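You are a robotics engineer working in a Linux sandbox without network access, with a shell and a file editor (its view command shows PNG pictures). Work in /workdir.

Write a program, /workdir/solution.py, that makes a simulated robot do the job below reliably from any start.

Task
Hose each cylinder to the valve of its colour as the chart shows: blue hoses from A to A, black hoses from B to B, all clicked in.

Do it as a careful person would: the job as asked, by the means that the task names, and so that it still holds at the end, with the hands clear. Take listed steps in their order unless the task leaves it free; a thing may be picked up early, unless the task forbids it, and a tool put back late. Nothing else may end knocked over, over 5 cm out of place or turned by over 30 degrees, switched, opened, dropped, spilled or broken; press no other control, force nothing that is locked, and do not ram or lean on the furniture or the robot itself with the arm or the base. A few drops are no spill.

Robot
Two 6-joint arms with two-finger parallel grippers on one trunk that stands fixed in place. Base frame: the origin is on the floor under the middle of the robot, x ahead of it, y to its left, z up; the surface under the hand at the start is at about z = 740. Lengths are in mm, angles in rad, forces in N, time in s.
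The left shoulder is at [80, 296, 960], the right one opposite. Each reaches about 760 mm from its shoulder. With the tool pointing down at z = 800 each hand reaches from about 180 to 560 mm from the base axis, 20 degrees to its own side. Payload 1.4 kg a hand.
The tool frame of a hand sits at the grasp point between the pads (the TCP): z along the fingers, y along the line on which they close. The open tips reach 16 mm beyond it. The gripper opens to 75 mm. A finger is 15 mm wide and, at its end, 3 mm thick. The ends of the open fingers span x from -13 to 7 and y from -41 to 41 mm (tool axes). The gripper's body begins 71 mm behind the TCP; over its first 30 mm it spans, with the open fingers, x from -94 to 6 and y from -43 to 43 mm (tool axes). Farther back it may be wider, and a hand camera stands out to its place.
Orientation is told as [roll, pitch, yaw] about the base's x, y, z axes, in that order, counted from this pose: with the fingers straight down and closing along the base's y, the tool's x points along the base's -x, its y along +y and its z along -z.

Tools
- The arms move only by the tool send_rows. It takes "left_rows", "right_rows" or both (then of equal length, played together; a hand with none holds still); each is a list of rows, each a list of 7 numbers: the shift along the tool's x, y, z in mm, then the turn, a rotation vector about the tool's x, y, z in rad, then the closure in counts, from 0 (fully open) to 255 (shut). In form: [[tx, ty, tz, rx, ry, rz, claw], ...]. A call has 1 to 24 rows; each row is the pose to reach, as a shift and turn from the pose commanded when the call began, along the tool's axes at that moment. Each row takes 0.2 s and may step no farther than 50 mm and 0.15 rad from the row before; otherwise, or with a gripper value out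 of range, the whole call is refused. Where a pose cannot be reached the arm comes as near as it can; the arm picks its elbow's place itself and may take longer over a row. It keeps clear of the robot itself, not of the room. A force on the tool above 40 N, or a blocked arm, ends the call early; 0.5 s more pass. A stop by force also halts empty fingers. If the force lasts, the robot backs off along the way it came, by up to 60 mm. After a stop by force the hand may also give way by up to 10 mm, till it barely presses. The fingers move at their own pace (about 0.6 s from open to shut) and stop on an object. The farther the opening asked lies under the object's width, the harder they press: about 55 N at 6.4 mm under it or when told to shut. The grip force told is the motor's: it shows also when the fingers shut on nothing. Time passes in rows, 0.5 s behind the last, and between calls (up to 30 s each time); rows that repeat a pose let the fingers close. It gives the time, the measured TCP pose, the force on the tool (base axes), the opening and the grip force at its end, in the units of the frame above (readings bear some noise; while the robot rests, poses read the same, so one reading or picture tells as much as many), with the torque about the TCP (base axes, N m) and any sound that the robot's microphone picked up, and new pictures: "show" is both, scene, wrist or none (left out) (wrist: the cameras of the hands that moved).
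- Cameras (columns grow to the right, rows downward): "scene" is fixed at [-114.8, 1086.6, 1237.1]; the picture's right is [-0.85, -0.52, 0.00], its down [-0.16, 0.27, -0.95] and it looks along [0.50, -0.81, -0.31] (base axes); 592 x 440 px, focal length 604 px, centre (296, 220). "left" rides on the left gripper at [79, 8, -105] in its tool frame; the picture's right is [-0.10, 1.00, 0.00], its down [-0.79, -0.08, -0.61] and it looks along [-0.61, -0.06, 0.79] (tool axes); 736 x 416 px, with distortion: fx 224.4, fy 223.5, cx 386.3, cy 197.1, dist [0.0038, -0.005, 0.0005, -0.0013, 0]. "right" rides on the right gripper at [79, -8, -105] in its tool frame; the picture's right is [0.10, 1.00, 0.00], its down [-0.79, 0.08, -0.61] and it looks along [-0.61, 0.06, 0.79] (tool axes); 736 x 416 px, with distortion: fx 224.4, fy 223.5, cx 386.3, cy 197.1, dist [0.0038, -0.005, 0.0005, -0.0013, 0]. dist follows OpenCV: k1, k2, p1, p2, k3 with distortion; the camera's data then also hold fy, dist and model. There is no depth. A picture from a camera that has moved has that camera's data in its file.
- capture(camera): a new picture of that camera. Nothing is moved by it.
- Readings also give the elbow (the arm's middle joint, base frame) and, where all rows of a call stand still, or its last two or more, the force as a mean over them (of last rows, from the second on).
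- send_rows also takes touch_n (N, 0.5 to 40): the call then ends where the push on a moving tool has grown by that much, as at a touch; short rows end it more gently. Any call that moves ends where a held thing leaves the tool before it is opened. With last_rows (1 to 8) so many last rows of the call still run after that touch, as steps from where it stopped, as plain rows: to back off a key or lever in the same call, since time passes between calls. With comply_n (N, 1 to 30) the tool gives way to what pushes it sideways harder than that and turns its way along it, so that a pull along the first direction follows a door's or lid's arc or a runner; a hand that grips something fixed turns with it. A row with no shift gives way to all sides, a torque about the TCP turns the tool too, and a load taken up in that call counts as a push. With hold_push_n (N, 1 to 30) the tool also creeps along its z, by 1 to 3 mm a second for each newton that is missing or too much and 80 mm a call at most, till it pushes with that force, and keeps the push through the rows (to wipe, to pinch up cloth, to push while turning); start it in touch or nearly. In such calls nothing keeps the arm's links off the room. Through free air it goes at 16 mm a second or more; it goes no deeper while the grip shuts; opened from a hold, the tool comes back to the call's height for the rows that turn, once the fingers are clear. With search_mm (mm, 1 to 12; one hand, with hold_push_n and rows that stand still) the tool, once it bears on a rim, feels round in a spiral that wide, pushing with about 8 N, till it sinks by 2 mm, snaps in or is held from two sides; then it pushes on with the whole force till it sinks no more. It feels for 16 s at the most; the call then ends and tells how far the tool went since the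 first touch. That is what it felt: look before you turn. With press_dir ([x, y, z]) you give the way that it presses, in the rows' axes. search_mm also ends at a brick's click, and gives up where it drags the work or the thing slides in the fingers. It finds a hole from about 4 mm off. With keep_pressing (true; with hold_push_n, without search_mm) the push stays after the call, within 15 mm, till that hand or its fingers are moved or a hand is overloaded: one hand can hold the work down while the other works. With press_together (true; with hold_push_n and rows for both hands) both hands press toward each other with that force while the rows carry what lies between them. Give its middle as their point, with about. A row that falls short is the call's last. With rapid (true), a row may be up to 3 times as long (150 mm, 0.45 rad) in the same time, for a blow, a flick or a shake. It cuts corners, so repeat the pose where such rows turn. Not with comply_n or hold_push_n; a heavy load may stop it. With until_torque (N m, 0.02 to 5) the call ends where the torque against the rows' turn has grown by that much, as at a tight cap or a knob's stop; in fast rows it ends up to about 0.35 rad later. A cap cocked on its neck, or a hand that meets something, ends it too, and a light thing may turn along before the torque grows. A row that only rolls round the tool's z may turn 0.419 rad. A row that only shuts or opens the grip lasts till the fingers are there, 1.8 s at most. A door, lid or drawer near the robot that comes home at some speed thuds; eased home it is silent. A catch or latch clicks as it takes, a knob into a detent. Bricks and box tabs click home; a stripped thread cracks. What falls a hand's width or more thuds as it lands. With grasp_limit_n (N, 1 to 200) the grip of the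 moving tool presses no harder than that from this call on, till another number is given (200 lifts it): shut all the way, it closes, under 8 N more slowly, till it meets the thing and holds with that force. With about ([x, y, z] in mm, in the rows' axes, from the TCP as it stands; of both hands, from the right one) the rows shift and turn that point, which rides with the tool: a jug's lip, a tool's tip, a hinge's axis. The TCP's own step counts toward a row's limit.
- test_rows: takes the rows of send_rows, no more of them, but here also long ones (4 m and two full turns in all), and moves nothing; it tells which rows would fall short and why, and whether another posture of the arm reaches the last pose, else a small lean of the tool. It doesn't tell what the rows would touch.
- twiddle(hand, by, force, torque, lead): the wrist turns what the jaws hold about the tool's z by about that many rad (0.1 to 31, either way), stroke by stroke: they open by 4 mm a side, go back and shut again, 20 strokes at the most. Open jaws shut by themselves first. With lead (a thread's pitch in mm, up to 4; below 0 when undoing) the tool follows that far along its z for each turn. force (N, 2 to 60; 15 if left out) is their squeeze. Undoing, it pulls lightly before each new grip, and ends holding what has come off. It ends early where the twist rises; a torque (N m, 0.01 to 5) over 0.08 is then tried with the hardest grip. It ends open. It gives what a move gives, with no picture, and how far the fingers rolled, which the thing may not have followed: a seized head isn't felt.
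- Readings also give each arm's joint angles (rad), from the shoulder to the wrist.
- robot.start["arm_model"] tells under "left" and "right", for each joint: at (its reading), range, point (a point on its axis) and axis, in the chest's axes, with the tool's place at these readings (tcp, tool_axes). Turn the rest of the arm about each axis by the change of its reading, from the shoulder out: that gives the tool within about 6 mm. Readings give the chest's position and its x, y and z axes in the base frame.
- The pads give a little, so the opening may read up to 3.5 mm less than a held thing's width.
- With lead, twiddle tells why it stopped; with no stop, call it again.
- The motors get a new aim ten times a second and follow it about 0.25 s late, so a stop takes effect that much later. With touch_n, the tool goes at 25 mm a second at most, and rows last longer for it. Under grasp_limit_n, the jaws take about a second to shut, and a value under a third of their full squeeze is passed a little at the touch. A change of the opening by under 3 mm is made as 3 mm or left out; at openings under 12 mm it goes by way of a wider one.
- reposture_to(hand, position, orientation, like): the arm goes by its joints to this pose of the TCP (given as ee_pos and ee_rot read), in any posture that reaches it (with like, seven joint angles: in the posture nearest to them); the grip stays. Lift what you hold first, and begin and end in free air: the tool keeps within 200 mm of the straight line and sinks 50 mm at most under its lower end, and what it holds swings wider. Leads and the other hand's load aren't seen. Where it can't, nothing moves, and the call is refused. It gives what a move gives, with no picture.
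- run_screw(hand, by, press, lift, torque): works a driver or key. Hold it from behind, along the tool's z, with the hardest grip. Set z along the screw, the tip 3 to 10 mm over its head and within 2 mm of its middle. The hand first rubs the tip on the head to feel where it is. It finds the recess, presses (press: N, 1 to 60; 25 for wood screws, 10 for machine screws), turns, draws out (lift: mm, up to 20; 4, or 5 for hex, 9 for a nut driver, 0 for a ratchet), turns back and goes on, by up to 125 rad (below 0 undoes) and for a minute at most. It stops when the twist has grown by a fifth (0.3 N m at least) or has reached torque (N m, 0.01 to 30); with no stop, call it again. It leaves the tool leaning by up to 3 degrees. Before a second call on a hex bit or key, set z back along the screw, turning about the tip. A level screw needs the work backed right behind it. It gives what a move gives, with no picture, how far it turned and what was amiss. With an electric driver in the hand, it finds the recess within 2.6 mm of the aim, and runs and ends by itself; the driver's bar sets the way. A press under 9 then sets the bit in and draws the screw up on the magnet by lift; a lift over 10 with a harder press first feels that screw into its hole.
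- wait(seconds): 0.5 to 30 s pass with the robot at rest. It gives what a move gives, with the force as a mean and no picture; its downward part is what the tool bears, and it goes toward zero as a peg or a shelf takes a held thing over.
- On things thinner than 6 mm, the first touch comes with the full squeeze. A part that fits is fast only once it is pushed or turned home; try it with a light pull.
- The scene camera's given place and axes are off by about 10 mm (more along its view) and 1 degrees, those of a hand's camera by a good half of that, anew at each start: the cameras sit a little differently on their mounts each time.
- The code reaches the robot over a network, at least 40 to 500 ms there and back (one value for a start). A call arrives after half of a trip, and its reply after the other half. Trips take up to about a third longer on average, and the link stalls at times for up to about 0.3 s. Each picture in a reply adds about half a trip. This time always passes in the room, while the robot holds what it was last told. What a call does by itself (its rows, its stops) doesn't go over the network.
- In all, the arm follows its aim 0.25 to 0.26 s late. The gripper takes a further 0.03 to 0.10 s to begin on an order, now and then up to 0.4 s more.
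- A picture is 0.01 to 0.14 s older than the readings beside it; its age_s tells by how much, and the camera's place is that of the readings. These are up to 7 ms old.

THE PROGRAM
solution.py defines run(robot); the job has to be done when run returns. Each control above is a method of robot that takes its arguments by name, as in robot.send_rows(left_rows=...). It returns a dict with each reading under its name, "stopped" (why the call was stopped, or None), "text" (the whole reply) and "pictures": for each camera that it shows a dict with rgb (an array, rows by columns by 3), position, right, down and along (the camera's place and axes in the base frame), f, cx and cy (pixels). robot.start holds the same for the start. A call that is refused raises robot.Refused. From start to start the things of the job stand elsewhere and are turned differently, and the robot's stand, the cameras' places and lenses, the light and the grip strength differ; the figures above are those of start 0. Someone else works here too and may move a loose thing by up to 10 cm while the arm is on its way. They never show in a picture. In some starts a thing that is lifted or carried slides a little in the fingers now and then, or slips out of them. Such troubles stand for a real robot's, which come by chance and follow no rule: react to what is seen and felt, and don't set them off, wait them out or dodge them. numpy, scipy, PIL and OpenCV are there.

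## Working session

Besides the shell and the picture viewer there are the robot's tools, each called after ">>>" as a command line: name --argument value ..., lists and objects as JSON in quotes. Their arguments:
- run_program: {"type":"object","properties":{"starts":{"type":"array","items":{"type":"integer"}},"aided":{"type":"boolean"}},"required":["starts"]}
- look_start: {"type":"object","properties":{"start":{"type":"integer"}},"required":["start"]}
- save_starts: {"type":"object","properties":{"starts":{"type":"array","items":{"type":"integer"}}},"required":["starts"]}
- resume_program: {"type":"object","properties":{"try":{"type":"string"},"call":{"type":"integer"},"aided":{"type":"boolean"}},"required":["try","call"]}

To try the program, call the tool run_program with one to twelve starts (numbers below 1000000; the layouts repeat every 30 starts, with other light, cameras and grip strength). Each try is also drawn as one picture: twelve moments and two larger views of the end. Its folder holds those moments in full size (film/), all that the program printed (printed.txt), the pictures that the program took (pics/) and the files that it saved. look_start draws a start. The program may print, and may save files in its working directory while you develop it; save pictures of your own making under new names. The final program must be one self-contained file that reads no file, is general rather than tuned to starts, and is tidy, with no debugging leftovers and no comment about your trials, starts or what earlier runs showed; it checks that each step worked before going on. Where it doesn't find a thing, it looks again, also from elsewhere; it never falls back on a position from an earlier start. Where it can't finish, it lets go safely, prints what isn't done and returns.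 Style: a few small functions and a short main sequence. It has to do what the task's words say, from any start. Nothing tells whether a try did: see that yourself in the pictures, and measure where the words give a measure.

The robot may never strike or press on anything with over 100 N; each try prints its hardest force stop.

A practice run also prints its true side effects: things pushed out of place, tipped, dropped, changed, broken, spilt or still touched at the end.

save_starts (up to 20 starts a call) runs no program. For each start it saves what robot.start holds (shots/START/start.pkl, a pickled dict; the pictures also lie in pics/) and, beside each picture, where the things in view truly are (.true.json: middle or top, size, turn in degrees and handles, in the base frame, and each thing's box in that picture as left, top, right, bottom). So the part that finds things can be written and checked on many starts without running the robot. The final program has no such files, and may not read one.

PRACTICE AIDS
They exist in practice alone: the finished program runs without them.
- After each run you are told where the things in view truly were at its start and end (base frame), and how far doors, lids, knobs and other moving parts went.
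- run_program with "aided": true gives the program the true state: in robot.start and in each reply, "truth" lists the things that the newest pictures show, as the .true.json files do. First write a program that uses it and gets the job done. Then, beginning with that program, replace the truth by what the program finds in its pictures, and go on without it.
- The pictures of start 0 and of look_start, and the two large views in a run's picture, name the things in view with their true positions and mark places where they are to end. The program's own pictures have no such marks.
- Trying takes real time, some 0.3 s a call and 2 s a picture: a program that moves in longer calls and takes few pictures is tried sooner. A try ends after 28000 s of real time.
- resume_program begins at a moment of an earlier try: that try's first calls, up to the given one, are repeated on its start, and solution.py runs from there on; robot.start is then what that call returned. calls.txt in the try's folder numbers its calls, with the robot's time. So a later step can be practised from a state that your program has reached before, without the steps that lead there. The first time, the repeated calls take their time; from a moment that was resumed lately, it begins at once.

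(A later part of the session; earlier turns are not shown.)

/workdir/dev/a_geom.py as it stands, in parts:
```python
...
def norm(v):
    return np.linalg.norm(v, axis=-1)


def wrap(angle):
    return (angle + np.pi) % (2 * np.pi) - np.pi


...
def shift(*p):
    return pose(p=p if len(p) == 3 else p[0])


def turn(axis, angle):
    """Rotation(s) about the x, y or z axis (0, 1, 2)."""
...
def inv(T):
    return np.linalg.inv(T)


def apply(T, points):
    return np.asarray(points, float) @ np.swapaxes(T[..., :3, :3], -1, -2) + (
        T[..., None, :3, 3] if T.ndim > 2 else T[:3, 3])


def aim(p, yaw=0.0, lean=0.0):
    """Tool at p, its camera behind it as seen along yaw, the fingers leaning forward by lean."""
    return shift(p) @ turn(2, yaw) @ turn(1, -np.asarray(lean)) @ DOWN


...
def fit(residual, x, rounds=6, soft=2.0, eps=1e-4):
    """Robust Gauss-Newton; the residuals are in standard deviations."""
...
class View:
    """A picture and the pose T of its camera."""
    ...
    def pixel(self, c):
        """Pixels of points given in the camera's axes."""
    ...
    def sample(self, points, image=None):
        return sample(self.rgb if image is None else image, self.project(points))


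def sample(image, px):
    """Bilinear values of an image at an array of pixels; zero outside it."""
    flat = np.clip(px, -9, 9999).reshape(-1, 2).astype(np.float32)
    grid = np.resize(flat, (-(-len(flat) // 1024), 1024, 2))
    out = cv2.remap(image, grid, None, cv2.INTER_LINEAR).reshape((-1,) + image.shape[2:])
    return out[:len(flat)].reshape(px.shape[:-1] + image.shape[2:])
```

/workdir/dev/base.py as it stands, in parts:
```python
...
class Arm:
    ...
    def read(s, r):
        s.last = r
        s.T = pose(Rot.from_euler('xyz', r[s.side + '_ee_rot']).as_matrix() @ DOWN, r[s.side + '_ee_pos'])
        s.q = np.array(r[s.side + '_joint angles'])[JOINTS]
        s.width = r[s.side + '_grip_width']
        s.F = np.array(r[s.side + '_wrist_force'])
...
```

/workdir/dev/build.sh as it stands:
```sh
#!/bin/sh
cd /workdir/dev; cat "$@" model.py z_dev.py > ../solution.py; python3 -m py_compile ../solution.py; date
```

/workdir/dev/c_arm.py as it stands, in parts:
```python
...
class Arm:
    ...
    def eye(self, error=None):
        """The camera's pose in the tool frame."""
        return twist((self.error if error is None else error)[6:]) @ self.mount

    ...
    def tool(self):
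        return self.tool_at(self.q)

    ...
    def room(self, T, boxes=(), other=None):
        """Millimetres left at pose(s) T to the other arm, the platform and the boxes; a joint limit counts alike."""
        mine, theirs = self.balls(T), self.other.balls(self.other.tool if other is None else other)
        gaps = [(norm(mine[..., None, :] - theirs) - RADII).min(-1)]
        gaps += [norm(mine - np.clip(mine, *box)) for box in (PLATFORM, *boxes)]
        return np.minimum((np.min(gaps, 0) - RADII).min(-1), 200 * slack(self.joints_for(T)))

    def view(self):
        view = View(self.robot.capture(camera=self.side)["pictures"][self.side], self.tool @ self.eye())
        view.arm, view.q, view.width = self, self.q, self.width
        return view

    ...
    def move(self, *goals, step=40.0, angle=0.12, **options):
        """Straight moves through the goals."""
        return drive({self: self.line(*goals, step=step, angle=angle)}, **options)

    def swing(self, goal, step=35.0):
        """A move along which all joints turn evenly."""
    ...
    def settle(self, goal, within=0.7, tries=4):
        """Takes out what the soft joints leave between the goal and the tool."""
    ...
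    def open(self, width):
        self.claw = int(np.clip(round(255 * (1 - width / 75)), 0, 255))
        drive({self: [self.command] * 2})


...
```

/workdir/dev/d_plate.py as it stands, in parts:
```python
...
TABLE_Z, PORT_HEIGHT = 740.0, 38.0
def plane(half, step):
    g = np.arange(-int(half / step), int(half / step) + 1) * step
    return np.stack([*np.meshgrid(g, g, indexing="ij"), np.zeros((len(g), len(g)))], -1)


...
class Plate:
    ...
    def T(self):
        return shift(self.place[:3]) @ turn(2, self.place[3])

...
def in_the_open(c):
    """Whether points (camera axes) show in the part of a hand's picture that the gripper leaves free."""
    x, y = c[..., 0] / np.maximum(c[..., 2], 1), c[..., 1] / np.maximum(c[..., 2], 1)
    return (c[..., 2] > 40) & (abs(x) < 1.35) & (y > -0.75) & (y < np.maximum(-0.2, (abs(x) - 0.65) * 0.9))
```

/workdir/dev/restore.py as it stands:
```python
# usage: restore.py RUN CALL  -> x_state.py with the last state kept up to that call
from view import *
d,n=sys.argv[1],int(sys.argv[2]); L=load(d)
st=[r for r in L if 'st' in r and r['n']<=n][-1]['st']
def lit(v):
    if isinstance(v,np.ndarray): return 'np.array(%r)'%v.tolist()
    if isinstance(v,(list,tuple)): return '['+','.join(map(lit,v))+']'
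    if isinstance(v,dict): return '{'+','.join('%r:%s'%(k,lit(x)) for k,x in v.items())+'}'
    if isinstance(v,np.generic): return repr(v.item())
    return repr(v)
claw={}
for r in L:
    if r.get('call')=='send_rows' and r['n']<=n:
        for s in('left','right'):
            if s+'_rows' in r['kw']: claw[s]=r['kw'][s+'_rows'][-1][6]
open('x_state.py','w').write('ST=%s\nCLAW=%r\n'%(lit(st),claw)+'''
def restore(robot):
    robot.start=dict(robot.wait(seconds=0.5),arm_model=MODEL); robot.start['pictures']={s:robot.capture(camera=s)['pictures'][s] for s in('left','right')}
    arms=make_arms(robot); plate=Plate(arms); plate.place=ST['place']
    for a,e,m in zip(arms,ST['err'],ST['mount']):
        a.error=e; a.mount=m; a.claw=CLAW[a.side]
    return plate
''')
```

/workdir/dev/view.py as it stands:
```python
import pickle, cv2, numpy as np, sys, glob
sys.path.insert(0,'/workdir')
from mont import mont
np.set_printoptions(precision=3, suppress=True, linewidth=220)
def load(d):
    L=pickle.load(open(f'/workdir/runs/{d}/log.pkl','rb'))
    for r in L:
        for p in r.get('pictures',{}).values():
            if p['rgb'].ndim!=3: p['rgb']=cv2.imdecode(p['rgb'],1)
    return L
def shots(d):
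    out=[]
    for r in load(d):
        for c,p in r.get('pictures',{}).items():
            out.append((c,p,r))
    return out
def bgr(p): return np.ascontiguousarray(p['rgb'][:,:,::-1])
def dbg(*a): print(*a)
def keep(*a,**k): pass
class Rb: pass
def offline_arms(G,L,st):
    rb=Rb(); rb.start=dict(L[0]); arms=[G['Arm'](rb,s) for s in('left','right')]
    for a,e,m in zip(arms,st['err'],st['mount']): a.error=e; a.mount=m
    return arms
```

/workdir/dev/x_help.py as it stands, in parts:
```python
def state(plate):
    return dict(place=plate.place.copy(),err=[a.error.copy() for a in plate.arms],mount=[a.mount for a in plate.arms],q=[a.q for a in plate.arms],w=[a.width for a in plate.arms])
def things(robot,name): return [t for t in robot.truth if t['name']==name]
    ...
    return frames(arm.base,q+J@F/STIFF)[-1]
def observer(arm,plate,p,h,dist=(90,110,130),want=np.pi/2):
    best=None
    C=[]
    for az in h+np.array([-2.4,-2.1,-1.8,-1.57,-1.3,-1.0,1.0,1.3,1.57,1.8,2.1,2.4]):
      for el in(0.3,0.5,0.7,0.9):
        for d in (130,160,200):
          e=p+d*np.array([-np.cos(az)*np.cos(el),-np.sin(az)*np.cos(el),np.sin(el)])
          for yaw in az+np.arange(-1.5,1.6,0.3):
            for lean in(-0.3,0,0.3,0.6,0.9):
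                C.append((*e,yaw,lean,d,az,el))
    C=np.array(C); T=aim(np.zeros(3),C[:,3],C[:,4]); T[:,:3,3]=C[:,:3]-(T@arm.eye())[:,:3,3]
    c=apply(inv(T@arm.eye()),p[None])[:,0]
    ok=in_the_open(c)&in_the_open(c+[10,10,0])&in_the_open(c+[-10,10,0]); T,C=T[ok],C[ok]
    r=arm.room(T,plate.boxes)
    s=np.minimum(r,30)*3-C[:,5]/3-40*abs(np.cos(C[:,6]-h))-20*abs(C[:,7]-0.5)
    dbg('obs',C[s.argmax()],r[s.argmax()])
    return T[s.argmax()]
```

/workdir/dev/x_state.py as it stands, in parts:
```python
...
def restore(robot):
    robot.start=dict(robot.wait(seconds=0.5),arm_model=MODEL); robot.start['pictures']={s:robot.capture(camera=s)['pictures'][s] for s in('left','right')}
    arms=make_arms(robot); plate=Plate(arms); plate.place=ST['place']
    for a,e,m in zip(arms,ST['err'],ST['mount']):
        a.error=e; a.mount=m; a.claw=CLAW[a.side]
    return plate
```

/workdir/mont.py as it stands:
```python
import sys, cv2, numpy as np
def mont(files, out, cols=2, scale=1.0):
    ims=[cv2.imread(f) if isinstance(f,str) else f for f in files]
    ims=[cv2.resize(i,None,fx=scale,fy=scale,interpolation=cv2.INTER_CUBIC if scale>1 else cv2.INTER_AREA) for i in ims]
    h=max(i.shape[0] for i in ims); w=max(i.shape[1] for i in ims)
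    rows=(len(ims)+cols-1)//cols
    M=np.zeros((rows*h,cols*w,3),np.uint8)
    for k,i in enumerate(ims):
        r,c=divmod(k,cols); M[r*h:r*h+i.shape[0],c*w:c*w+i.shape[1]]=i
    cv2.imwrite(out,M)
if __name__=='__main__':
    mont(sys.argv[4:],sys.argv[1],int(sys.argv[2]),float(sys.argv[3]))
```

View /workdir/v/m.png

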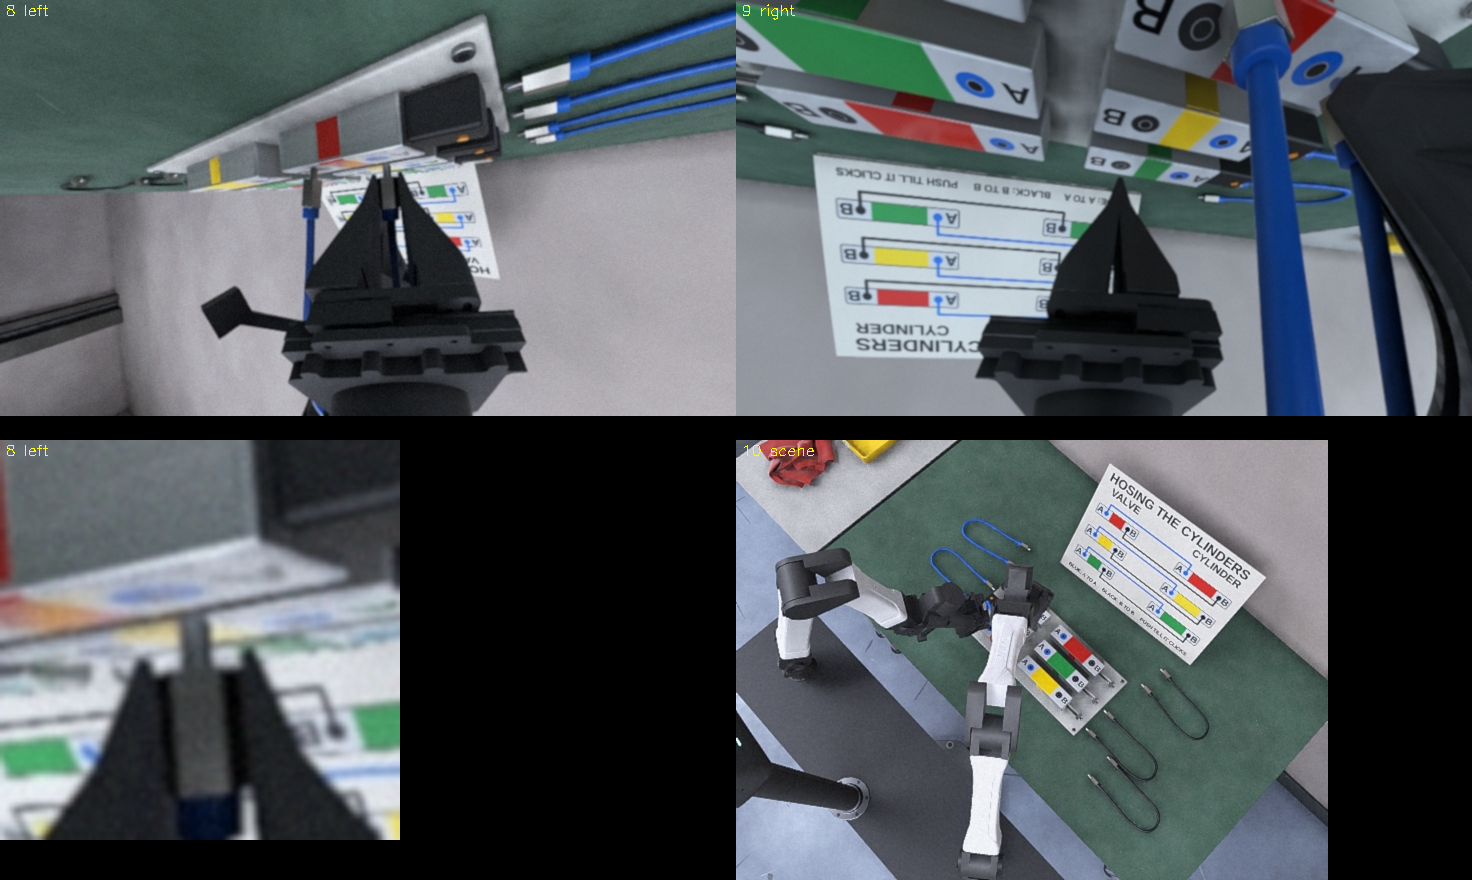

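```bash
cd /workdir/dev; cat > t15.py <<'E'
from view import *
G={}
for f in('a_geom','b_kin','c_arm','d_plate'): exec(open(f+'.py').read(),G)
globals().update(G)
def looks(d,tags):
    L=load(d); out=[]
    for i,r in enumerate(L):
        if r.get('tag')=='look' and r['what'] in tags:
            c=L[i+1]; side=r['side']; k=0 if side=='left' else 1
            arm=offline_arms(G,L,r['st'])[k]; arm.q=r['st']['q'][k]
            v=View(c['pictures'][side],arm.tool@arm.eye()); v.arm=arm; v.truth=c.get('truth'); v.n=c['n']; v.what=r['what']; v.place=r['st']['place']; v.width=r['st']['w'][k]
            out.append(v)
    return out
if __name__=='__main__':
    ims=[]
    for s in sys.argv[2:]:
        for v in looks('016_start'+s,[sys.argv[1]]):
            if sys.argv[1]=='survey':
                top=v.sample(plane(200,1.0)+[*v.T[:2,3]*[1,0.9],746])
            else: top=v.sample(plane(100,0.5)+[*v.arm.tool[:2,3],746])
            ims.append(np.uint8(top[::-1,::-1,::-1]))
    mont(ims,'/workdir/v/m.png',4)
E
python3 t15.py survey 32 43 47
```

```text
(no output)
```

View /workdir/v/m.png

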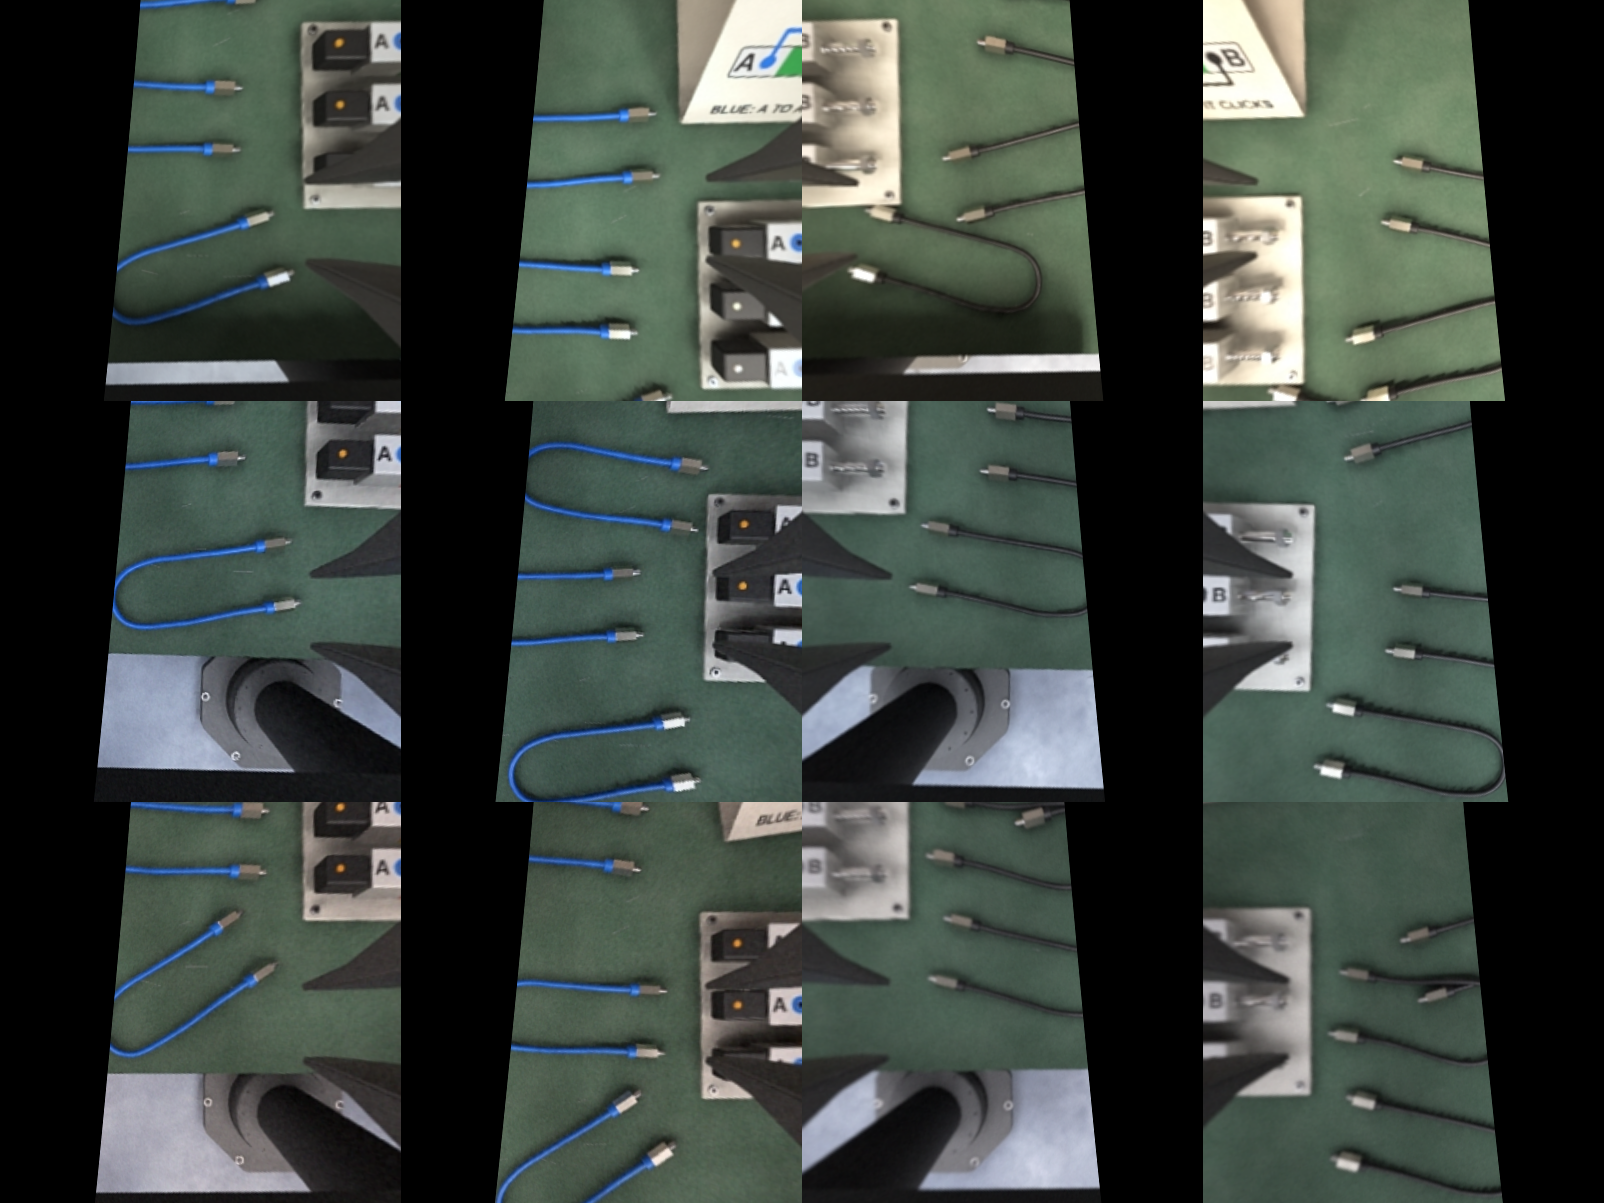

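```bash
cd /workdir/dev; cat > e_plugs.py <<'E'


# ---------------------------------------------------------------- plugs that lie on the table

# A plug's frame: origin at the shoulder between nipple and hexagon, x toward the nipple's tip.
NIPPLE, HEXAGON, COLLAR = 10.0, 20.0, 8.0
LYING_Z = TABLE_Z + 6.5


def ramp(x, low, high):
    return np.clip((x - low) / (high - low), 0, 1).astype(np.float32)


def table_maps(top, step):
    """How much each spot of a top view looks like metal, like blue hose, like black hose and like the mat."""
    seen = top.sum(-1) > 0
    log = np.log(top + 6)
    tint = log - log[..., 1:2]
    green = seen & (tint[..., 0] < -0.15) & (tint[..., 2] < 0.02) & (tint[..., 0] > -0.9)
    if green.sum() < 500:
        return None
    tint = cv2.GaussianBlur(tint - np.median(tint[green], 0).astype(np.float32), (0, 0), 0.7 / step)
    mat = seen * (1 - ramp(norm(tint), 0.08, 0.22))
    level = cv2.GaussianBlur(mat * log[..., 1], (0, 0), 9 / step) / (cv2.GaussianBlur(mat, (0, 0), 9 / step) + 1e-4)
    bright = log[..., 1] - level
    blue = ramp(tint[..., 2] - tint[..., 0], 0.25, 0.7)
    metal = ramp(bright + tint[..., 0], 0.12, 0.45) * (1 - blue)
    black = ramp(np.maximum(tint[..., 0], 0) * 0.6 - bright, 0.12, 0.45) * (1 - blue) * (1 - metal) * seen
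    return dict(metal=metal, blue=blue, black=black, mat=mat)


def box(x, y, back, front, half, soft):
    return ramp(x - back, -soft, soft) * ramp(front - x, -soft, soft) * ramp(half - abs(y), -soft, soft)


def plug_parts(x, y, soft):
    """Masks of the hexagon, the nipple, the collar with the hose's end, and the ground beside them."""
    rear = -HEXAGON - COLLAR
    hexagon, nipple = box(x, y, -HEXAGON, 0, 6.5, soft), box(x, y, 0, NIPPLE, 2.5, soft)
    hose = box(x, y, rear, -HEXAGON, 5, soft) + box(x, y, rear - 18, rear, 2.8, soft)
    beside = box(x, y, -HEXAGON, 3, 14, soft) - box(x, y, -HEXAGON, 3, 9.5, soft)
    beside += box(x, y, rear - 18, rear - 2, 11, soft) - box(x, y, rear - 18, rear - 2, 6.5, soft)
    return hexagon, nipple, hose, beside


def lying_plugs(view, colour, centre, half=200, least=0.45):
    """Plugs on the table around centre, the likeliest first: rows of x, y, heading and score."""
    grid = plane(half, 1.0) + [*centre[:2], LYING_Z]
    maps = table_maps(view.sample(grid), 1.0)
    if maps is None:
        return []
    patch, headings, scores = plane(48, 1.0), np.arange(48) * np.pi / 24, []
    for heading in headings:
        hexagon, nipple, hose, beside = plug_parts(*np.moveaxis(apply(turn(2, -heading), patch), -1, 0)[:2], 1.0)

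        def mean(image, mask):
            return cv2.filter2D(image, -1, mask / mask.sum(), borderType=cv2.BORDER_CONSTANT)
        metal = mean(maps["metal"], hexagon + nipple) - 0.7 * mean(maps["metal"], beside + hose)
        tube = mean(maps[colour], hose) - 0.7 * mean(maps[colour], beside + hexagon)
        scores.append(np.sqrt(np.maximum(metal, 0) * np.maximum(tube, 0)))
    score, which = np.max(scores, 0), np.argmax(scores, 0)
    peaks = (score == cv2.dilate(score, np.ones((15, 15)))) & (score > least)
    found = np.c_[grid[peaks][:, :2], wrap(headings[which[peaks]]), score[peaks]]
    return found[np.argsort(-found[:, 3])]


def refine_lying(view, colour, plug):
    """A lying plug's x, y and heading to a fraction of a pixel."""
    patch = plane(56, 0.5)
    frame = shift(*plug[:2], LYING_Z) @ turn(2, plug[2])
    maps = table_maps(view.sample(apply(frame, patch)), 0.5)
    near = (abs(patch[..., 1]) < 13) & (patch[..., 0] < 14) & (patch[..., 0] > -44)
    points, metal, tube = patch[near], maps["metal"][near], maps[colour][near]

    def residual(v):
        hexagon, nipple, hose, _ = plug_parts(*apply(turn(2, -v[2] / 20) @ shift(-v[0], -v[1], 0), points).T[:2], 1.5)
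        return np.r_[hexagon + nipple - metal, hose - tube].astype(float)
    v = fit(residual, np.zeros(3), 8, eps=0.05)
    return np.r_[apply(frame, [v[0], v[1], 0])[:2], wrap(plug[2] + v[2] / 20)]
E
cat > t16.py <<'E'
from t15 import *
import time
exec(open('e_plugs.py').read(),G); globals().update(G)
for s in sys.argv[1:]:
    print('==',s)
    for v in looks('016_start'+s,['survey','pre90','pre30']):
        col='blue' if v.arm.side=='left' else 'black'; sg=v.arm.sign
        t0=time.time(); F=lying_plugs(v,col,v.T[:2,3],200 if v.what=='survey' else 120,0.25); dt=time.time()-t0
        tr=[t for t in v.truth if t['name']==col+' hose plug' and t['centre'][2]<750]
        hd=np.radians([t['yaw']-sg*90 for t in tr]); P=np.array([t['centre'][:2] for t in tr])+10*np.c_[np.cos(hd),np.sin(hd)]
        o=[]
        for f in F:
            i=norm(P-f[:2]).argmin()
            if norm(P[i]-f[:2])>12: o.append('X%.2f%s'%(f[3],f[:2].round())); continue
            r=refine_lying(v,col,f); o.append('%.2f(%.1f %.1f %.0f)'%(f[3],*(r[:2]-P[i]),np.degrees(wrap(r[2]-hd[i]))))
        print(v.what[:5],col,'%.1fs'%dt,*o)
E
python3 t16.py 32 36 39 43 47 57
```

```text
== 32
surve blue 1.3s 0.95(-9.3 4.7 -0) 0.84(-9.4 6.0 -0) 0.81(-8.2 7.5 2) 0.77(-8.5 6.8 2) X0.34[505. 227.] X0.29[501. 378.] X0.28[197. 406.] X0.27[242. 402.] X0.27[427. 385.] X0.26[363. 390.]
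surve blue 1.3s X0.94[357. 251.] X0.85[419. 249.] X0.82[576. 232.] X0.78[512. 228.] X0.58[600. 120.] X0.56[625. 139.] X0.54[651. 119.] 0.27(-10.1 8.7 -3) X0.27[364. 404.] X0.27[575. 383.] X0.27[430. 397.] X0.26[509. 390.]
pre90 blue 0.7s 0.85(-9.4 3.8 0) X0.54[165. 319.] X0.48[185. 217.] X0.46[196. 210.] X0.35[168. 296.] X0.34[168. 257.]
pre30 blue 0.7s 0.76(-9.9 3.3 1) X0.71[183. 297.] X0.71[200. 304.] X0.61[197. 217.] X0.54[194. 244.] 0.51(-9.0 5.2 -2) X0.49[258. 237.] X0.39[253. 262.]
surve black 1.3s 0.81(-4.5 -2.5 6) 0.78(-2.7 -1.7 5) 0.72(-1.7 -1.3 6) X0.71[ 464. -318.] 0.66(-0.9 -0.8 4) X0.64[ 322. -223.] X0.60[ 141. -222.] X0.51[ 142. -380.] X0.49[ 118. -197.] X0.47[ 115. -179.] X0.45[ 350. -180.] X0.44[ 155. -419.] X0.43[ 145. -422.] X0.33[ 133. -467.] X0.30[ 144. -290.] X0.28[ 116. -278.]
surve black 1.2s 0.87(-2.5 -2.4 9) 0.83(-3.0 -2.9 8) 0.83(-3.9 -3.1 9) X0.75[ 465. -320.] X0.70[ 679. -208.] X0.70[ 526. -332.] X0.66[ 632. -206.] X0.52[ 477. -199.] X0.52[ 471. -178.] X0.33[ 471. -226.] X0.32[ 303. -361.] X0.28[ 308. -377.] X0.26[ 372. -374.] X0.26[ 374. -382.] X0.26[ 381. -407.] X0.26[ 317. -421.] X0.25[ 327. -467.]
pre90 black 0.7s 0.73(-3.2 -8.4 -103) X0.68[ 270. -301.] 0.64(-2.8 -1.6 6) X0.61[ 278. -241.] X0.56[ 322. -214.] X0.56[ 134. -122.] X0.54[ 143. -154.] 0.54(-1.7 -0.4 2) X0.51[ 123. -102.] X0.48[134. -88.] X0.48[ 207. -217.] X0.47[ 176. -306.] X0.46[ 185. -253.] X0.46[ 194. -240.] X0.40[ 158. -284.] X0.32[ 121. -282.] X0.32[ 144. -300.]
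pre30 black 0.7s 0.83(-0.7 0.1 -4) X0.76[ 269. -267.] X0.75[ 141. -158.] 0.74(-3.0 -0.6 2) X0.71[ 250. -306.] X0.71[ 209. -298.] X0.62[ 118. -100.] X0.61[118. -87.] X0.60[ 118. -113.] X0.60[ 118. -138.] X0.55[ 202. -215.] X0.49[ 155. -285.] X0.44[ 217. -188.] X0.37[ 171. -262.] X0.31[ 315. -176.] X0.29[ 309. -301.]
== 36
surve blue 1.3s X0.91[495. 226.] X0.81[299. 253.] X0.78[406. 299.] X0.76[361. 248.] X0.73[467. 291.] X0.67[469. 308.] X0.28[490. 433.] X0.27[321. 448.] X0.27[421. 440.] X0.26[379. 443.]
surve blue 1.2s X0.96[301. 255.] X0.91[362. 249.] X0.90[408. 301.] X0.83[496. 228.] X0.75[557. 249.] X0.66[469. 293.] X0.56[468. 310.] X0.27[331. 463.] X0.27[426. 453.] X0.27[498. 445.] X0.27[370. 458.] X0.26[544. 442.]
pre90 blue 0.7s X0.85[359. 245.] X0.84[298. 250.] X0.37[352. 320.]
pre30 blue 0.7s X0.84[362. 245.] 0.76(11.7 -5.8 -2) X0.75[309. 363.] X0.63[323. 307.] X0.51[349. 324.]
surve black 1.3s X0.82[ 193. -267.] 0.79(-0.5 -11.3 4) X0.78[ 201. -145.] X0.73[ 155. -171.] X0.71[ 363. -232.] X0.69[ 462. -246.] X0.69[ 157. -213.] X0.68[ 401. -237.] X0.68[ 160. -232.] X0.67[ 160. -145.] X0.60[ 366. -136.] X0.28[ 119. -138.] X0.27[ 447. -187.] X0.27[ 182. -381.]
surve black 1.2s X0.88[ 365. -235.] X0.86[ 305. -221.] X0.81[ 401. -239.] X0.74[ 465. -250.] X0.66[ 486. -165.] X0.65[ 561. -275.] X0.65[ 505. -186.] X0.63[ 623. -265.] X0.59[ 538. -132.] X0.56[ 482. -132.] X0.38[ 288. -285.] X0.35[ 290. -263.] X0.33[ 677. -153.] X0.33[ 642. -137.] X0.25[ 295. -436.]
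pre90 black 0.7s X0.83[ 223. -333.] X0.83[ 403. -235.] X0.78[ 197. -197.] X0.77[ 358. -334.] X0.76[ 235. -324.] 0.74(0.0 -8.7 4) X0.72[ 180. -184.] X0.65[ 238. -282.] X0.61[ 355. -253.] X0.58[ 203. -100.] X0.55[ 217. -100.] 0.46(-1.5 -10.0 7) X0.37[ 174. -102.]
pre30 black 0.7s 0.83(-0.5 -6.9 6) 0.82(-2.0 -9.5 -3) X0.80[ 197. -197.] X0.77[ 282. -313.] X0.77[ 336. -289.] X0.76[ 321. -326.] X0.75[ 179. -187.] X0.73[ 320. -310.] X0.71[ 296. -313.] 0.66(-1.3 -8.9 -2) X0.66[ 309. -331.] X0.61[ 229. -290.] X0.60[ 244. -299.] X0.59[ 225. -312.] X0.58[ 242. -275.] X0.57[ 203. -100.] X0.52[ 217. -100.] X0.51[ 254. -331.] X0.49[ 252. -318.] X0.48[ 185. -290.] X0.48[ 256. -274.] X0.46[ 176. -110.] X0.33[ 402. -182.] X0.32[ 369. -182.] X0.28[ 405. -169.] X0.27[ 359. -168.]
== 39
surve blue 1.3s 0.92(-6.6 5.2 1) 0.87(-6.0 5.1 -0) 0.78(-6.1 5.4 -0) X0.29[327. 403.] X0.27[466. 395.]
surve blue 1.2s 0.92(-6.5 7.4 -3) 0.92(-5.0 7.1 -0) 0.84(-3.3 9.7 3) 0.82(-5.0 7.8 -0) 0.80(-3.8 8.3 1) X0.30[492. 403.] X0.27[582. 397.] X0.27[635. 393.]
pre90 blue 0.7s 0.90(-7.1 7.0 -1) 0.52(-7.1 7.4 -4) X0.46[263. 317.] X0.43[251. 322.] X0.37[235. 216.] X0.30[240. 281.] X0.27[254. 282.]
pre30 blue 0.6s 0.86(-6.7 6.4 -1) X0.71[289. 299.] 0.69(-6.5 6.9 0) X0.46[329. 246.] X0.38[248. 296.] X0.36[235. 220.] X0.33[248. 251.] X0.33[239. 268.]
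surve black 1.1s X0.80[ 214. -171.] X0.75[ 229. -199.] X0.75[ 202. -301.] 0.73(-2.2 1.2 -0) 0.72(-3.0 2.7 -2) X0.70[ 425. -344.] X0.69[ 216. -265.] 0.68(-0.4 1.3 8) X0.65[ 230. -251.] 0.63(-0.5 0.0 6) X0.47[ 225. -343.] X0.47[ 196. -249.] X0.28[ 138. -170.] X0.26[ 231. -411.] X0.25[ 424. -389.]
surve black 1.1s 0.85(-3.2 -0.1 7) 0.84(-2.7 -1.8 10) X0.81[ 672. -271.] 0.80(-2.0 2.1 1) 0.77(-2.5 1.3 5) X0.71[ 452. -167.] 0.69(-2.3 -0.8 10) X0.68[ 449. -187.] X0.66[ 410. -193.] X0.62[ 442. -204.] X0.61[ 420. -345.] X0.32[ 436. -394.] X0.31[ 435. -369.] X0.26[ 439. -413.]
pre90 black 0.6s X0.85[ 418. -451.] X0.85[ 244. -282.] X0.82[ 301. -450.] X0.77[ 428. -431.] 0.77(-0.9 3.6 8) 0.76(-0.9 4.8 0) X0.74[ 417. -388.] 0.72(-0.9 2.7 7) X0.70[ 315. -397.] X0.67[ 239. -436.] X0.61[ 423. -341.] X0.58[ 419. -410.] X0.31[ 341. -422.] X0.30[ 343. -401.] X0.27[ 380. -441.]
pre30 black 0.6s X0.91[ 246. -284.] 0.80(-0.1 3.0 11) X0.79[ 395. -440.] 0.78(-0.5 2.7 7) X0.77[ 426. -399.] X0.76[ 410. -401.] X0.74[ 327. -420.] X0.74[ 363. -436.] 0.73(-1.0 4.6 2) X0.72[ 322. -448.] X0.68[ 316. -428.] X0.56[ 242. -451.] X0.46[ 324. -378.] X0.39[ 456. -222.] X0.32[ 413. -222.]
== 43
surve blue 1.1s 0.80(-5.7 -0.7 -3) 0.79(-3.1 -4.2 -1) 0.75(-4.8 -2.1 -0) 0.34(-3.9 -6.2 0) X0.31[239. 376.] X0.28[310. 446.] X0.28[321. 446.] X0.27[444. 435.] X0.26[241. 332.]
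surve blue 1.1s 0.95(-4.4 1.2 -5) 0.91(-4.0 0.1 -3) 0.89(-2.8 -6.8 0) 0.81(-2.2 -1.8 -2) 0.79(-2.6 -5.4 -1) 0.75(-1.6 -3.9 -0) X0.27[589. 436.] X0.27[631. 433.] X0.27[513. 443.] X0.27[446. 449.]
pre90 blue 0.6s 0.87(-7.5 -0.6 -3) 0.71(-7.0 -2.0 -2) X0.48[274. 358.] X0.39[242. 339.] X0.25[248. 290.]
pre30 blue 0.6s 0.82(-6.4 -0.3 -2) 0.80(-6.5 -1.7 -0) X0.74[284. 333.] X0.64[336. 296.] X0.46[263. 317.] X0.33[251. 295.]
surve black 1.1s X0.77[ 222. -159.] X0.76[ 212. -130.] X0.73[ 204. -257.] X0.73[ 316. -205.] X0.72[ 188. -244.] X0.72[ 208. -173.] X0.72[ 186. -234.] X0.72[ 190. -275.] X0.70[ 493. -283.] X0.67[ 377. -217.] X0.63[ 432. -276.] X0.35[ 397. -129.] X0.26[ 214. -372.] X0.25[ 394. -158.]
surve black 1.2s X0.86[ 317. -209.] X0.81[ 378. -221.] X0.80[ 444. -128.] X0.76[ 432. -280.] X0.70[ 493. -288.] X0.68[ 398. -150.] X0.67[ 628. -238.] X0.65[ 425. -164.] X0.64[ 414. -165.] X0.35[ 283. -339.] X0.34[ 286. -355.] X0.30[ 455. -190.] X0.30[ 471. -192.] X0.27[ 420. -367.] X0.27[ 398. -188.]
pre90 black 0.7s X0.87[ 365. -324.] X0.80[ 237. -102.] X0.80[ 210. -192.] X0.79[ 230. -197.] X0.77[ 370. -310.] X0.76[ 266. -326.] X0.76[ 382. -296.] X0.70[ 410. -289.] X0.69[ 434. -276.] X0.68[ 262. -301.] X0.68[211. -93.] X0.68[ 295. -329.] X0.67[ 319. -204.] X0.65[ 280. -295.] X0.61[ 256. -272.] X0.61[ 314. -329.] X0.60[ 274. -263.] X0.54[ 329. -210.] X0.51[ 318. -223.] X0.50[ 222. -255.] X0.48[ 378. -223.] X0.43[ 205. -134.] X0.42[ 207. -124.] X0.40[ 303. -267.] X0.26[ 400. -183.]
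pre30 black 0.6s X0.86[ 232. -202.] X0.80[ 236. -109.] X0.80[ 211. -194.] X0.79[ 353. -326.] X0.79[ 432. -276.] X0.78[ 348. -299.] X0.75[ 363. -267.] X0.72[ 221. -267.] X0.69[ 257. -305.] X0.68[ 284. -273.] X0.67[ 276. -298.] X0.66[208. -95.] X0.61[ 284. -257.] X0.60[ 319. -204.] X0.57[ 324. -295.] X0.55[ 311. -293.] X0.49[ 309. -233.] X0.46[ 322. -320.] X0.37[ 379. -214.] X0.36[ 434. -182.] X0.31[ 397. -168.] X0.28[ 397. -156.]
== 47
surve blue 1.2s X0.93[499. 267.] X0.84[438. 269.] X0.76[341. 257.] X0.74[395. 293.] X0.45[229. 388.] X0.44[225. 414.] X0.27[499. 435.] X0.27[445. 440.] X0.26[266. 456.] X0.26[317. 452.]
surve blue 1.4s X0.95[341. 260.] X0.88[392. 294.] X0.87[439. 271.] X0.86[681. 287.] X0.81[622. 295.] X0.76[500. 268.] X0.29[294. 469.] X0.27[637. 435.] X0.27[513. 447.] X0.27[449. 453.]
pre90 blue 0.8s X0.93[439. 272.] X0.86[342. 258.] X0.46[261. 340.] X0.38[275. 299.] X0.33[279. 374.] X0.28[260. 364.]
pre30 blue 0.7s X0.92[438. 270.] X0.70[343. 259.] X0.59[277. 324.] X0.53[292. 296.] X0.28[394. 292.] X0.28[314. 353.]
surve black 1.3s X0.77[ 205. -115.] X0.77[ 224. -157.] X0.76[ 209. -166.] X0.76[ 214. -142.] X0.75[ 205. -248.] X0.74[ 187. -222.] X0.74[ 191. -238.] X0.73[ 454. -209.] X0.72[ 192. -265.] X0.72[ 327. -211.] X0.66[ 389. -227.] X0.65[ 488. -298.] X0.49[ 490. -316.] X0.37[ 503. -219.] X0.31[ 393. -114.] X0.26[ 218. -354.] X0.25[ 501. -374.]
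surve black 1.1s X0.88[ 328. -214.] X0.84[ 440. -115.] X0.83[ 388. -230.] X0.78[ 454. -212.] X0.73[ 396. -145.] X0.71[ 515. -223.] X0.65[ 549. -284.] X0.62[ 489. -302.] X0.50[ 488. -323.] X0.31[ 289. -371.] X0.28[ 500. -352.] X0.26[ 456. -174.] X0.25[ 303. -412.]
pre90 black 0.7s X0.84[ 230. -206.] X0.83[ 220. -201.] X0.79[ 393. -336.] X0.77[ 238. -107.] X0.77[ 259. -339.] X0.69[ 281. -321.] X0.64[ 395. -308.] X0.62[ 282. -278.] X0.60[ 450. -208.] X0.59[ 388. -234.] X0.57[ 375. -341.] 0.55(-6.9 5.0 -37) X0.50[ 412. -303.] X0.49[ 223. -269.] X0.46[ 220. -290.] X0.45[ 234. -297.] X0.32[ 303. -301.]
pre30 black 0.7s X0.85[ 231. -207.] X0.83[ 219. -201.] X0.79[ 372. -295.] X0.77[ 353. -329.] X0.77[ 234. -112.] X0.76[ 353. -314.] X0.69[ 232. -319.] X0.69[ 241. -322.] X0.65[ 222. -276.] X0.65[ 367. -269.] X0.63[ 402. -299.] X0.61[ 279. -298.] X0.61[ 389. -224.] X0.60[ 286. -280.] X0.58[ 309. -314.] X0.57[ 325. -319.] X0.57[ 305. -256.] X0.55[ 329. -208.] X0.50[ 452. -207.] X0.44[ 290. -335.] X0.35[ 436. -171.] X0.30[ 395. -158.] X0.28[ 402. -171.]
== 57
surve blue 1.2s 0.86(-9.1 6.0 2) 0.82(-8.6 5.4 0) 0.80(-9.0 5.6 1) 0.77(-9.7 6.0 -0) X0.28[395. 389.] X0.26[326. 395.] X0.26[464. 384.]
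surve blue 1.2s 0.95(-9.6 8.0 -1) X0.89[398. 245.] X0.86[361. 220.] X0.81[460. 247.] X0.81[590. 239.] X0.78[529. 249.] X0.27[396. 401.] X0.27[330. 408.] X0.27[466. 395.] X0.27[613. 382.] X0.26[548. 388.]
pre90 blue 0.7s 0.89(-11.3 4.2 -1) X0.56[298. 342.] X0.41[278. 279.] X0.39[328. 354.]
pre30 blue 0.7s 0.79(-10.6 3.0 -0) X0.69[324. 322.] X0.62[302. 323.] X0.53[366. 264.] X0.51[288. 285.] X0.43[362. 214.] 0.36(-10.9 3.0 -3) X0.32[375. 295.]
surve black 1.2s 0.78(-6.0 -4.3 5) X0.77[ 367. -173.] X0.76[ 189. -292.] 0.76(-5.6 -3.1 4) 0.73(-4.9 -1.4 3) 0.71(-4.9 -0.4 1) X0.69[ 192. -166.] X0.68[ 155. -238.] X0.64[ 190. -391.] X0.56[ 182. -417.] X0.55[ 191. -341.] X0.51[ 140. -184.] X0.35[ 149. -341.] X0.35[ 147. -330.] X0.33[ 149. -294.] X0.33[ 147. -306.] X0.32[ 149. -423.] X0.30[ 150. -372.] X0.29[ 161. -169.]
surve black 1.2s 0.89(-5.5 -4.1 7) 0.81(-6.2 -4.9 8) 0.78(-5.9 -3.0 7) X0.74[ 632. -268.] X0.71[ 569. -256.] X0.54[ 498. -198.] X0.52[ 532. -193.] X0.50[ 492. -174.] X0.43[ 386. -220.] X0.27[ 367. -416.]
pre90 black 0.8s X0.79[ 289. -376.] X0.75[ 186. -161.] X0.69[ 167. -228.] 0.68(-7.0 -2.0 5) X0.66[ 184. -223.] 0.62(-7.1 -1.4 2) X0.57[ 184. -249.] X0.57[ 173. -251.] X0.53[ 273. -306.] X0.51[ 177. -378.] X0.49[ 172. -327.] X0.46[ 119. -149.] X0.46[ 188. -360.] X0.45[ 143. -181.] X0.42[ 188. -342.] X0.38[ 190. -194.] X0.34[ 179. -300.] X0.32[ 113. -368.] X0.32[ 155. -377.] X0.29[ 130. -350.] X0.28[ 147. -277.] X0.28[ 139. -341.]
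pre30 black 0.8s X0.87[ 247. -377.] X0.77[ 189. -169.] 0.76(-6.0 -2.3 -1) 0.76(-6.6 -2.4 4) X0.74[ 263. -346.] X0.74[ 185. -243.] X0.71[ 151. -197.] X0.68[ 262. -320.] X0.68[ 206. -369.] X0.58[ 197. -280.] X0.51[ 189. -321.] X0.39[ 143. -335.] X0.38[ 145. -361.] X0.37[ 147. -352.] X0.37[ 117. -380.] X0.36[ 145. -320.] X0.35[ 142. -287.] X0.34[ 110. -152.] X0.32[ 116. -164.] X0.26[ 287. -288.]
```

```bash
cd /workdir/dev; grep -n -m3 survey ../runs/016_start39/notes.txt; python3 - <<'E'
import re
s=open('x_help.py').read()
s=s[:s.index('def observer')]+'''def observer(arm,plate,p,azs,els=(0.0,),ds=(90,110,130,160)):
    C=[]
    for az in azs:
      for el in els:
        for d in ds:
          e=p+d*np.array([-np.cos(az)*np.cos(el),-np.sin(az)*np.cos(el),np.sin(el)])
          for yaw in az+np.arange(-1.5,1.6,0.15):
            for lean in np.arange(-0.3,1.5,0.15):
                C.append((*e,yaw,lean,d,az,el))
    C=np.array(C); T=aim(np.zeros(3),C[:,3],C[:,4]); T[:,:3,3]=C[:,:3]-(T@arm.eye())[:,:3,3]
    c=apply(inv(T@arm.eye()),p[None])[:,0]
    ok=in_the_open(c)&in_the_open(c+[15,15,0])&in_the_open(c+[-15,15,0])&in_the_open(c+[0,-15,0]); T,C=T[ok],C[ok]
    r=arm.room(T,list(plate.boxes)+[np.array([[0,-900,0],[900,900,740]])])
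    s=np.minimum(r,25)*3-C[:,5]/3
    dbg('obs',C[s.argmax()],r[s.argmax()])
    return T[s.argmax()]
'''
open('x_help.py','w').write(s)
E
cat > e14.py <<'E'
AL=np.radians(60)
def run(robot):
    plate=restore(robot); L,R=plate.arms
    def say(tag):
        keep('look',st=state(plate),what=tag,side='left'); L.view()
        t=min(things(robot,'blue hose plug'),key=lambda t:norm(np.array(t['centre'])-L.tool[:3,3]))
        dbg(tag,L.tool[:3,3].round(1),'intool',apply(inv(L.tool),np.array(t['centre'])+[-6.6,6,0]).round(1),'tilt',t['tilt'],'F',L.force,L.width,L.reply['left_grasp_force'],'lean',np.degrees(np.arccos(-L.tool[2,2])))
    def side(az):
        R.swing(observer(R,plate,L.tool[:3,3],az)); keep('look',st=state(plate),what='side',side='right'); R.view()
    f=np.array([273.5,195,-1.69]); 
    def G(f): return shift(*f[:2],LYING_Z)@turn(2,f[2])@shift(-13,0,0)@aim([0,0,0],np.pi,AL-np.pi/2)@shift(0,0,-9)
    A=G(f); A=shift(*(f[:2]-(A@L.eye())[:2,3])*0.8,30)@A
    L.swing(shift(0,0,60)@A); L.move(A); keep('look',st=state(plate),what='close',side='left'); v=L.view()
    F=lying_plugs(v,'blue',f,60); f=refine_lying(v,'blue',F[0]); dbg(F,f)
    T=G(f); L.move(shift(0,0,25)@T); L.settle(shift(0,0,25)@T); L.move(T,step=8); L.settle(T,0.7,2); say('at')
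    L.open(0); say('held')
    L.move(shift(0,0,250)@T,step=25)
    L.swing(aim([320,80,960],0,0.5),step=20); L.move(aim([320,80,880],0,0.5)); say('up'); side([1.57])
    keep('end',st=state(plate))
E
python3 restore.py 016_start39 51; ./build.sh a_geom.py b_kin.py c_arm.py d_plate.py e_plugs.py x_help.py x_state.py e14.py
```

```text
20:[49 86s] look survey left [299.7 250.9 940.6] 28.1
22:[51 88s] look survey left [480.8 249.4 942.2] 28.1
61:[105 166s] look survey right [ 299.4 -289.1  939. ] 27.0
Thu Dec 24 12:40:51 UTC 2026
```

>>> resume_program --try "016_start39" --call 51 --aided true

```text
start 39: the program ran to its end; ended at 123 s after 24 calls; force stops 0; side effects: air blue hose0 a is still touched; picture: runs/018_start39/film.png
truly, at the start (base frame, mm): blue air hose middle [323.0, 293.0, 744.0]; blue hose plug middle [280.0, 200.0, 746.0], turned -7.0 degrees; blue hose plug middle [342.0, 192.0, 746.0], turned -7.0 degrees; blue air hose middle [495.0, 290.0, 744.0]; blue hose plug middle [467.0, 191.0, 746.0], turned 1.0 degrees; blue hose plug middle [529.0, 192.0, 746.0], turned 1.0 degrees; blue air hose middle [619.0, 297.0, 744.0]; blue hose plug middle [609.0, 195.0, 746.0], turned 12.0 degrees; blue hose plug middle [670.0, 207.0, 746.0], turned 12.0 degrees; black air hose middle [390.0, -435.0, 744.0]; black hose plug middle [363.0, -335.0, 746.0], turned -3.0 degrees; black hose plug middle [425.0, -338.0, 746.0], turned -3.0 degrees; black air hose middle [469.0, -355.0, 744.0]; black hose plug middle [439.0, -256.0, 746.0], turned 0.0 degrees; black hose plug middle [501.0, -257.0, 746.0], turned 0.0 degrees; black air hose middle [632.0, -377.0, 744.0]
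truly, at the end (base frame, mm): blue air hose middle [410.0, 36.0, 880.0]; blue hose plug middle [323.0, 77.0, 864.0], turned -90.0 degrees; blue hose plug middle [380.0, 38.0, 757.0], turned -61.0 degrees; blue air hose middle [495.0, 290.0, 744.0]; blue hose plug middle [467.0, 191.0, 746.0], turned 1.0 degrees; blue hose plug middle [529.0, 192.0, 746.0], turned 1.0 degrees; blue air hose middle [619.0, 297.0, 744.0]; blue hose plug middle [609.0, 195.0, 746.0], turned 12.0 degrees; blue hose plug middle [670.0, 207.0, 746.0], turned 12.0 degrees; black air hose middle [390.0, -435.0, 744.0]; black hose plug middle [363.0, -335.0, 746.0], turned -3.0 degrees; black hose plug middle [425.0, -338.0, 746.0], turned -3.0 degrees; black air hose middle [469.0, -355.0, 744.0]; black hose plug middle [439.0, -256.0, 746.0], turned 0.0 degrees; black hose plug middle [501.0, -257.0, 746.0], turned 0.0 degrees; black air hose middle [632.0, -377.0, 744.0]
```

```bash
cd /workdir/dev; cat ../runs/018_start39/notes.txt; cat > t17.py <<'E'
from t15 import *
# side view of the other tool, rectified in its xz plane
d=sys.argv[1]; L=load(d); ims=[]
for i,r in enumerate(L):
    if r.get('tag')=='look' and r['what'] in sys.argv[2:]:
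        c=L[i+1]; side=r['side']; k=0 if side=='left' else 1
        arms=offline_arms(G,L,r['st'])
        for a,q in zip(arms,r['st']['q']): a.q=q
        v=View(c['pictures'][side],arms[k].tool@arms[k].eye())
        g=plane(60,0.2); P=np.stack([g[...,1]-15,0*g[...,0],g[...,0]-15],-1)
        im=np.uint8(255*(v.sample(apply(arms[1-k].tool,P))/255)**0.7)[...,::-1].copy()
        for t in range(-70,41,10):
            u=int((t+75)*5); col=(0,0,255) if t==0 else (0,255,255)
            for w in range(25,600,50): cv2.circle(im,(u,w),1,col,-1); cv2.circle(im,(w,u),1,col,-1)
        ims.append(im)
mont(ims,'/workdir/v/m.png',3)
E
python3 t17.py 018_start39 side
```

```text
[7 98s] [[272.5   197.     -1.702   0.803]] [272.843 196.891  -1.695]
[16 107s] at [273.6 214.9 755.9] intool [ 2.6 -1.  13. ] tilt 90 F [-2.1  5.   5.9] 27.8 0.1 lean 30.23
[18 109s] held [274.3 214.9 755.9] intool [ 3.6  0.6 13.6] tilt 90 F [-0.9  1.7  4.1] 13.5 57.8 lean 30.34
[22 117s] up [317.7  81.8 879.7] intool [ 8.   1.3 12.4] tilt 32 F [ 0.1  0.1 -0.3] 13.5 58.1 lean 27.97
[22 117s] obs [317.555 -78.217 879.71    2.32    1.2   160.      1.57    0.   ] 20.89
cpu 1Traceback (most recent call last):
  File "/workdir/dev/t17.py", line 7, in <module>
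    arms=offline_arms(G,L,r['st'])
  File "/workdir/dev/view.py", line 22, in offline_arms
    rb=Rb(); rb.start=dict(L[0]); arms=[G['Arm'](rb,s) for s in('left','right')]
                                        ~~~~~~~~^^^^^^
  File "<string>", line 24, in __init__
KeyError: 'right'
```

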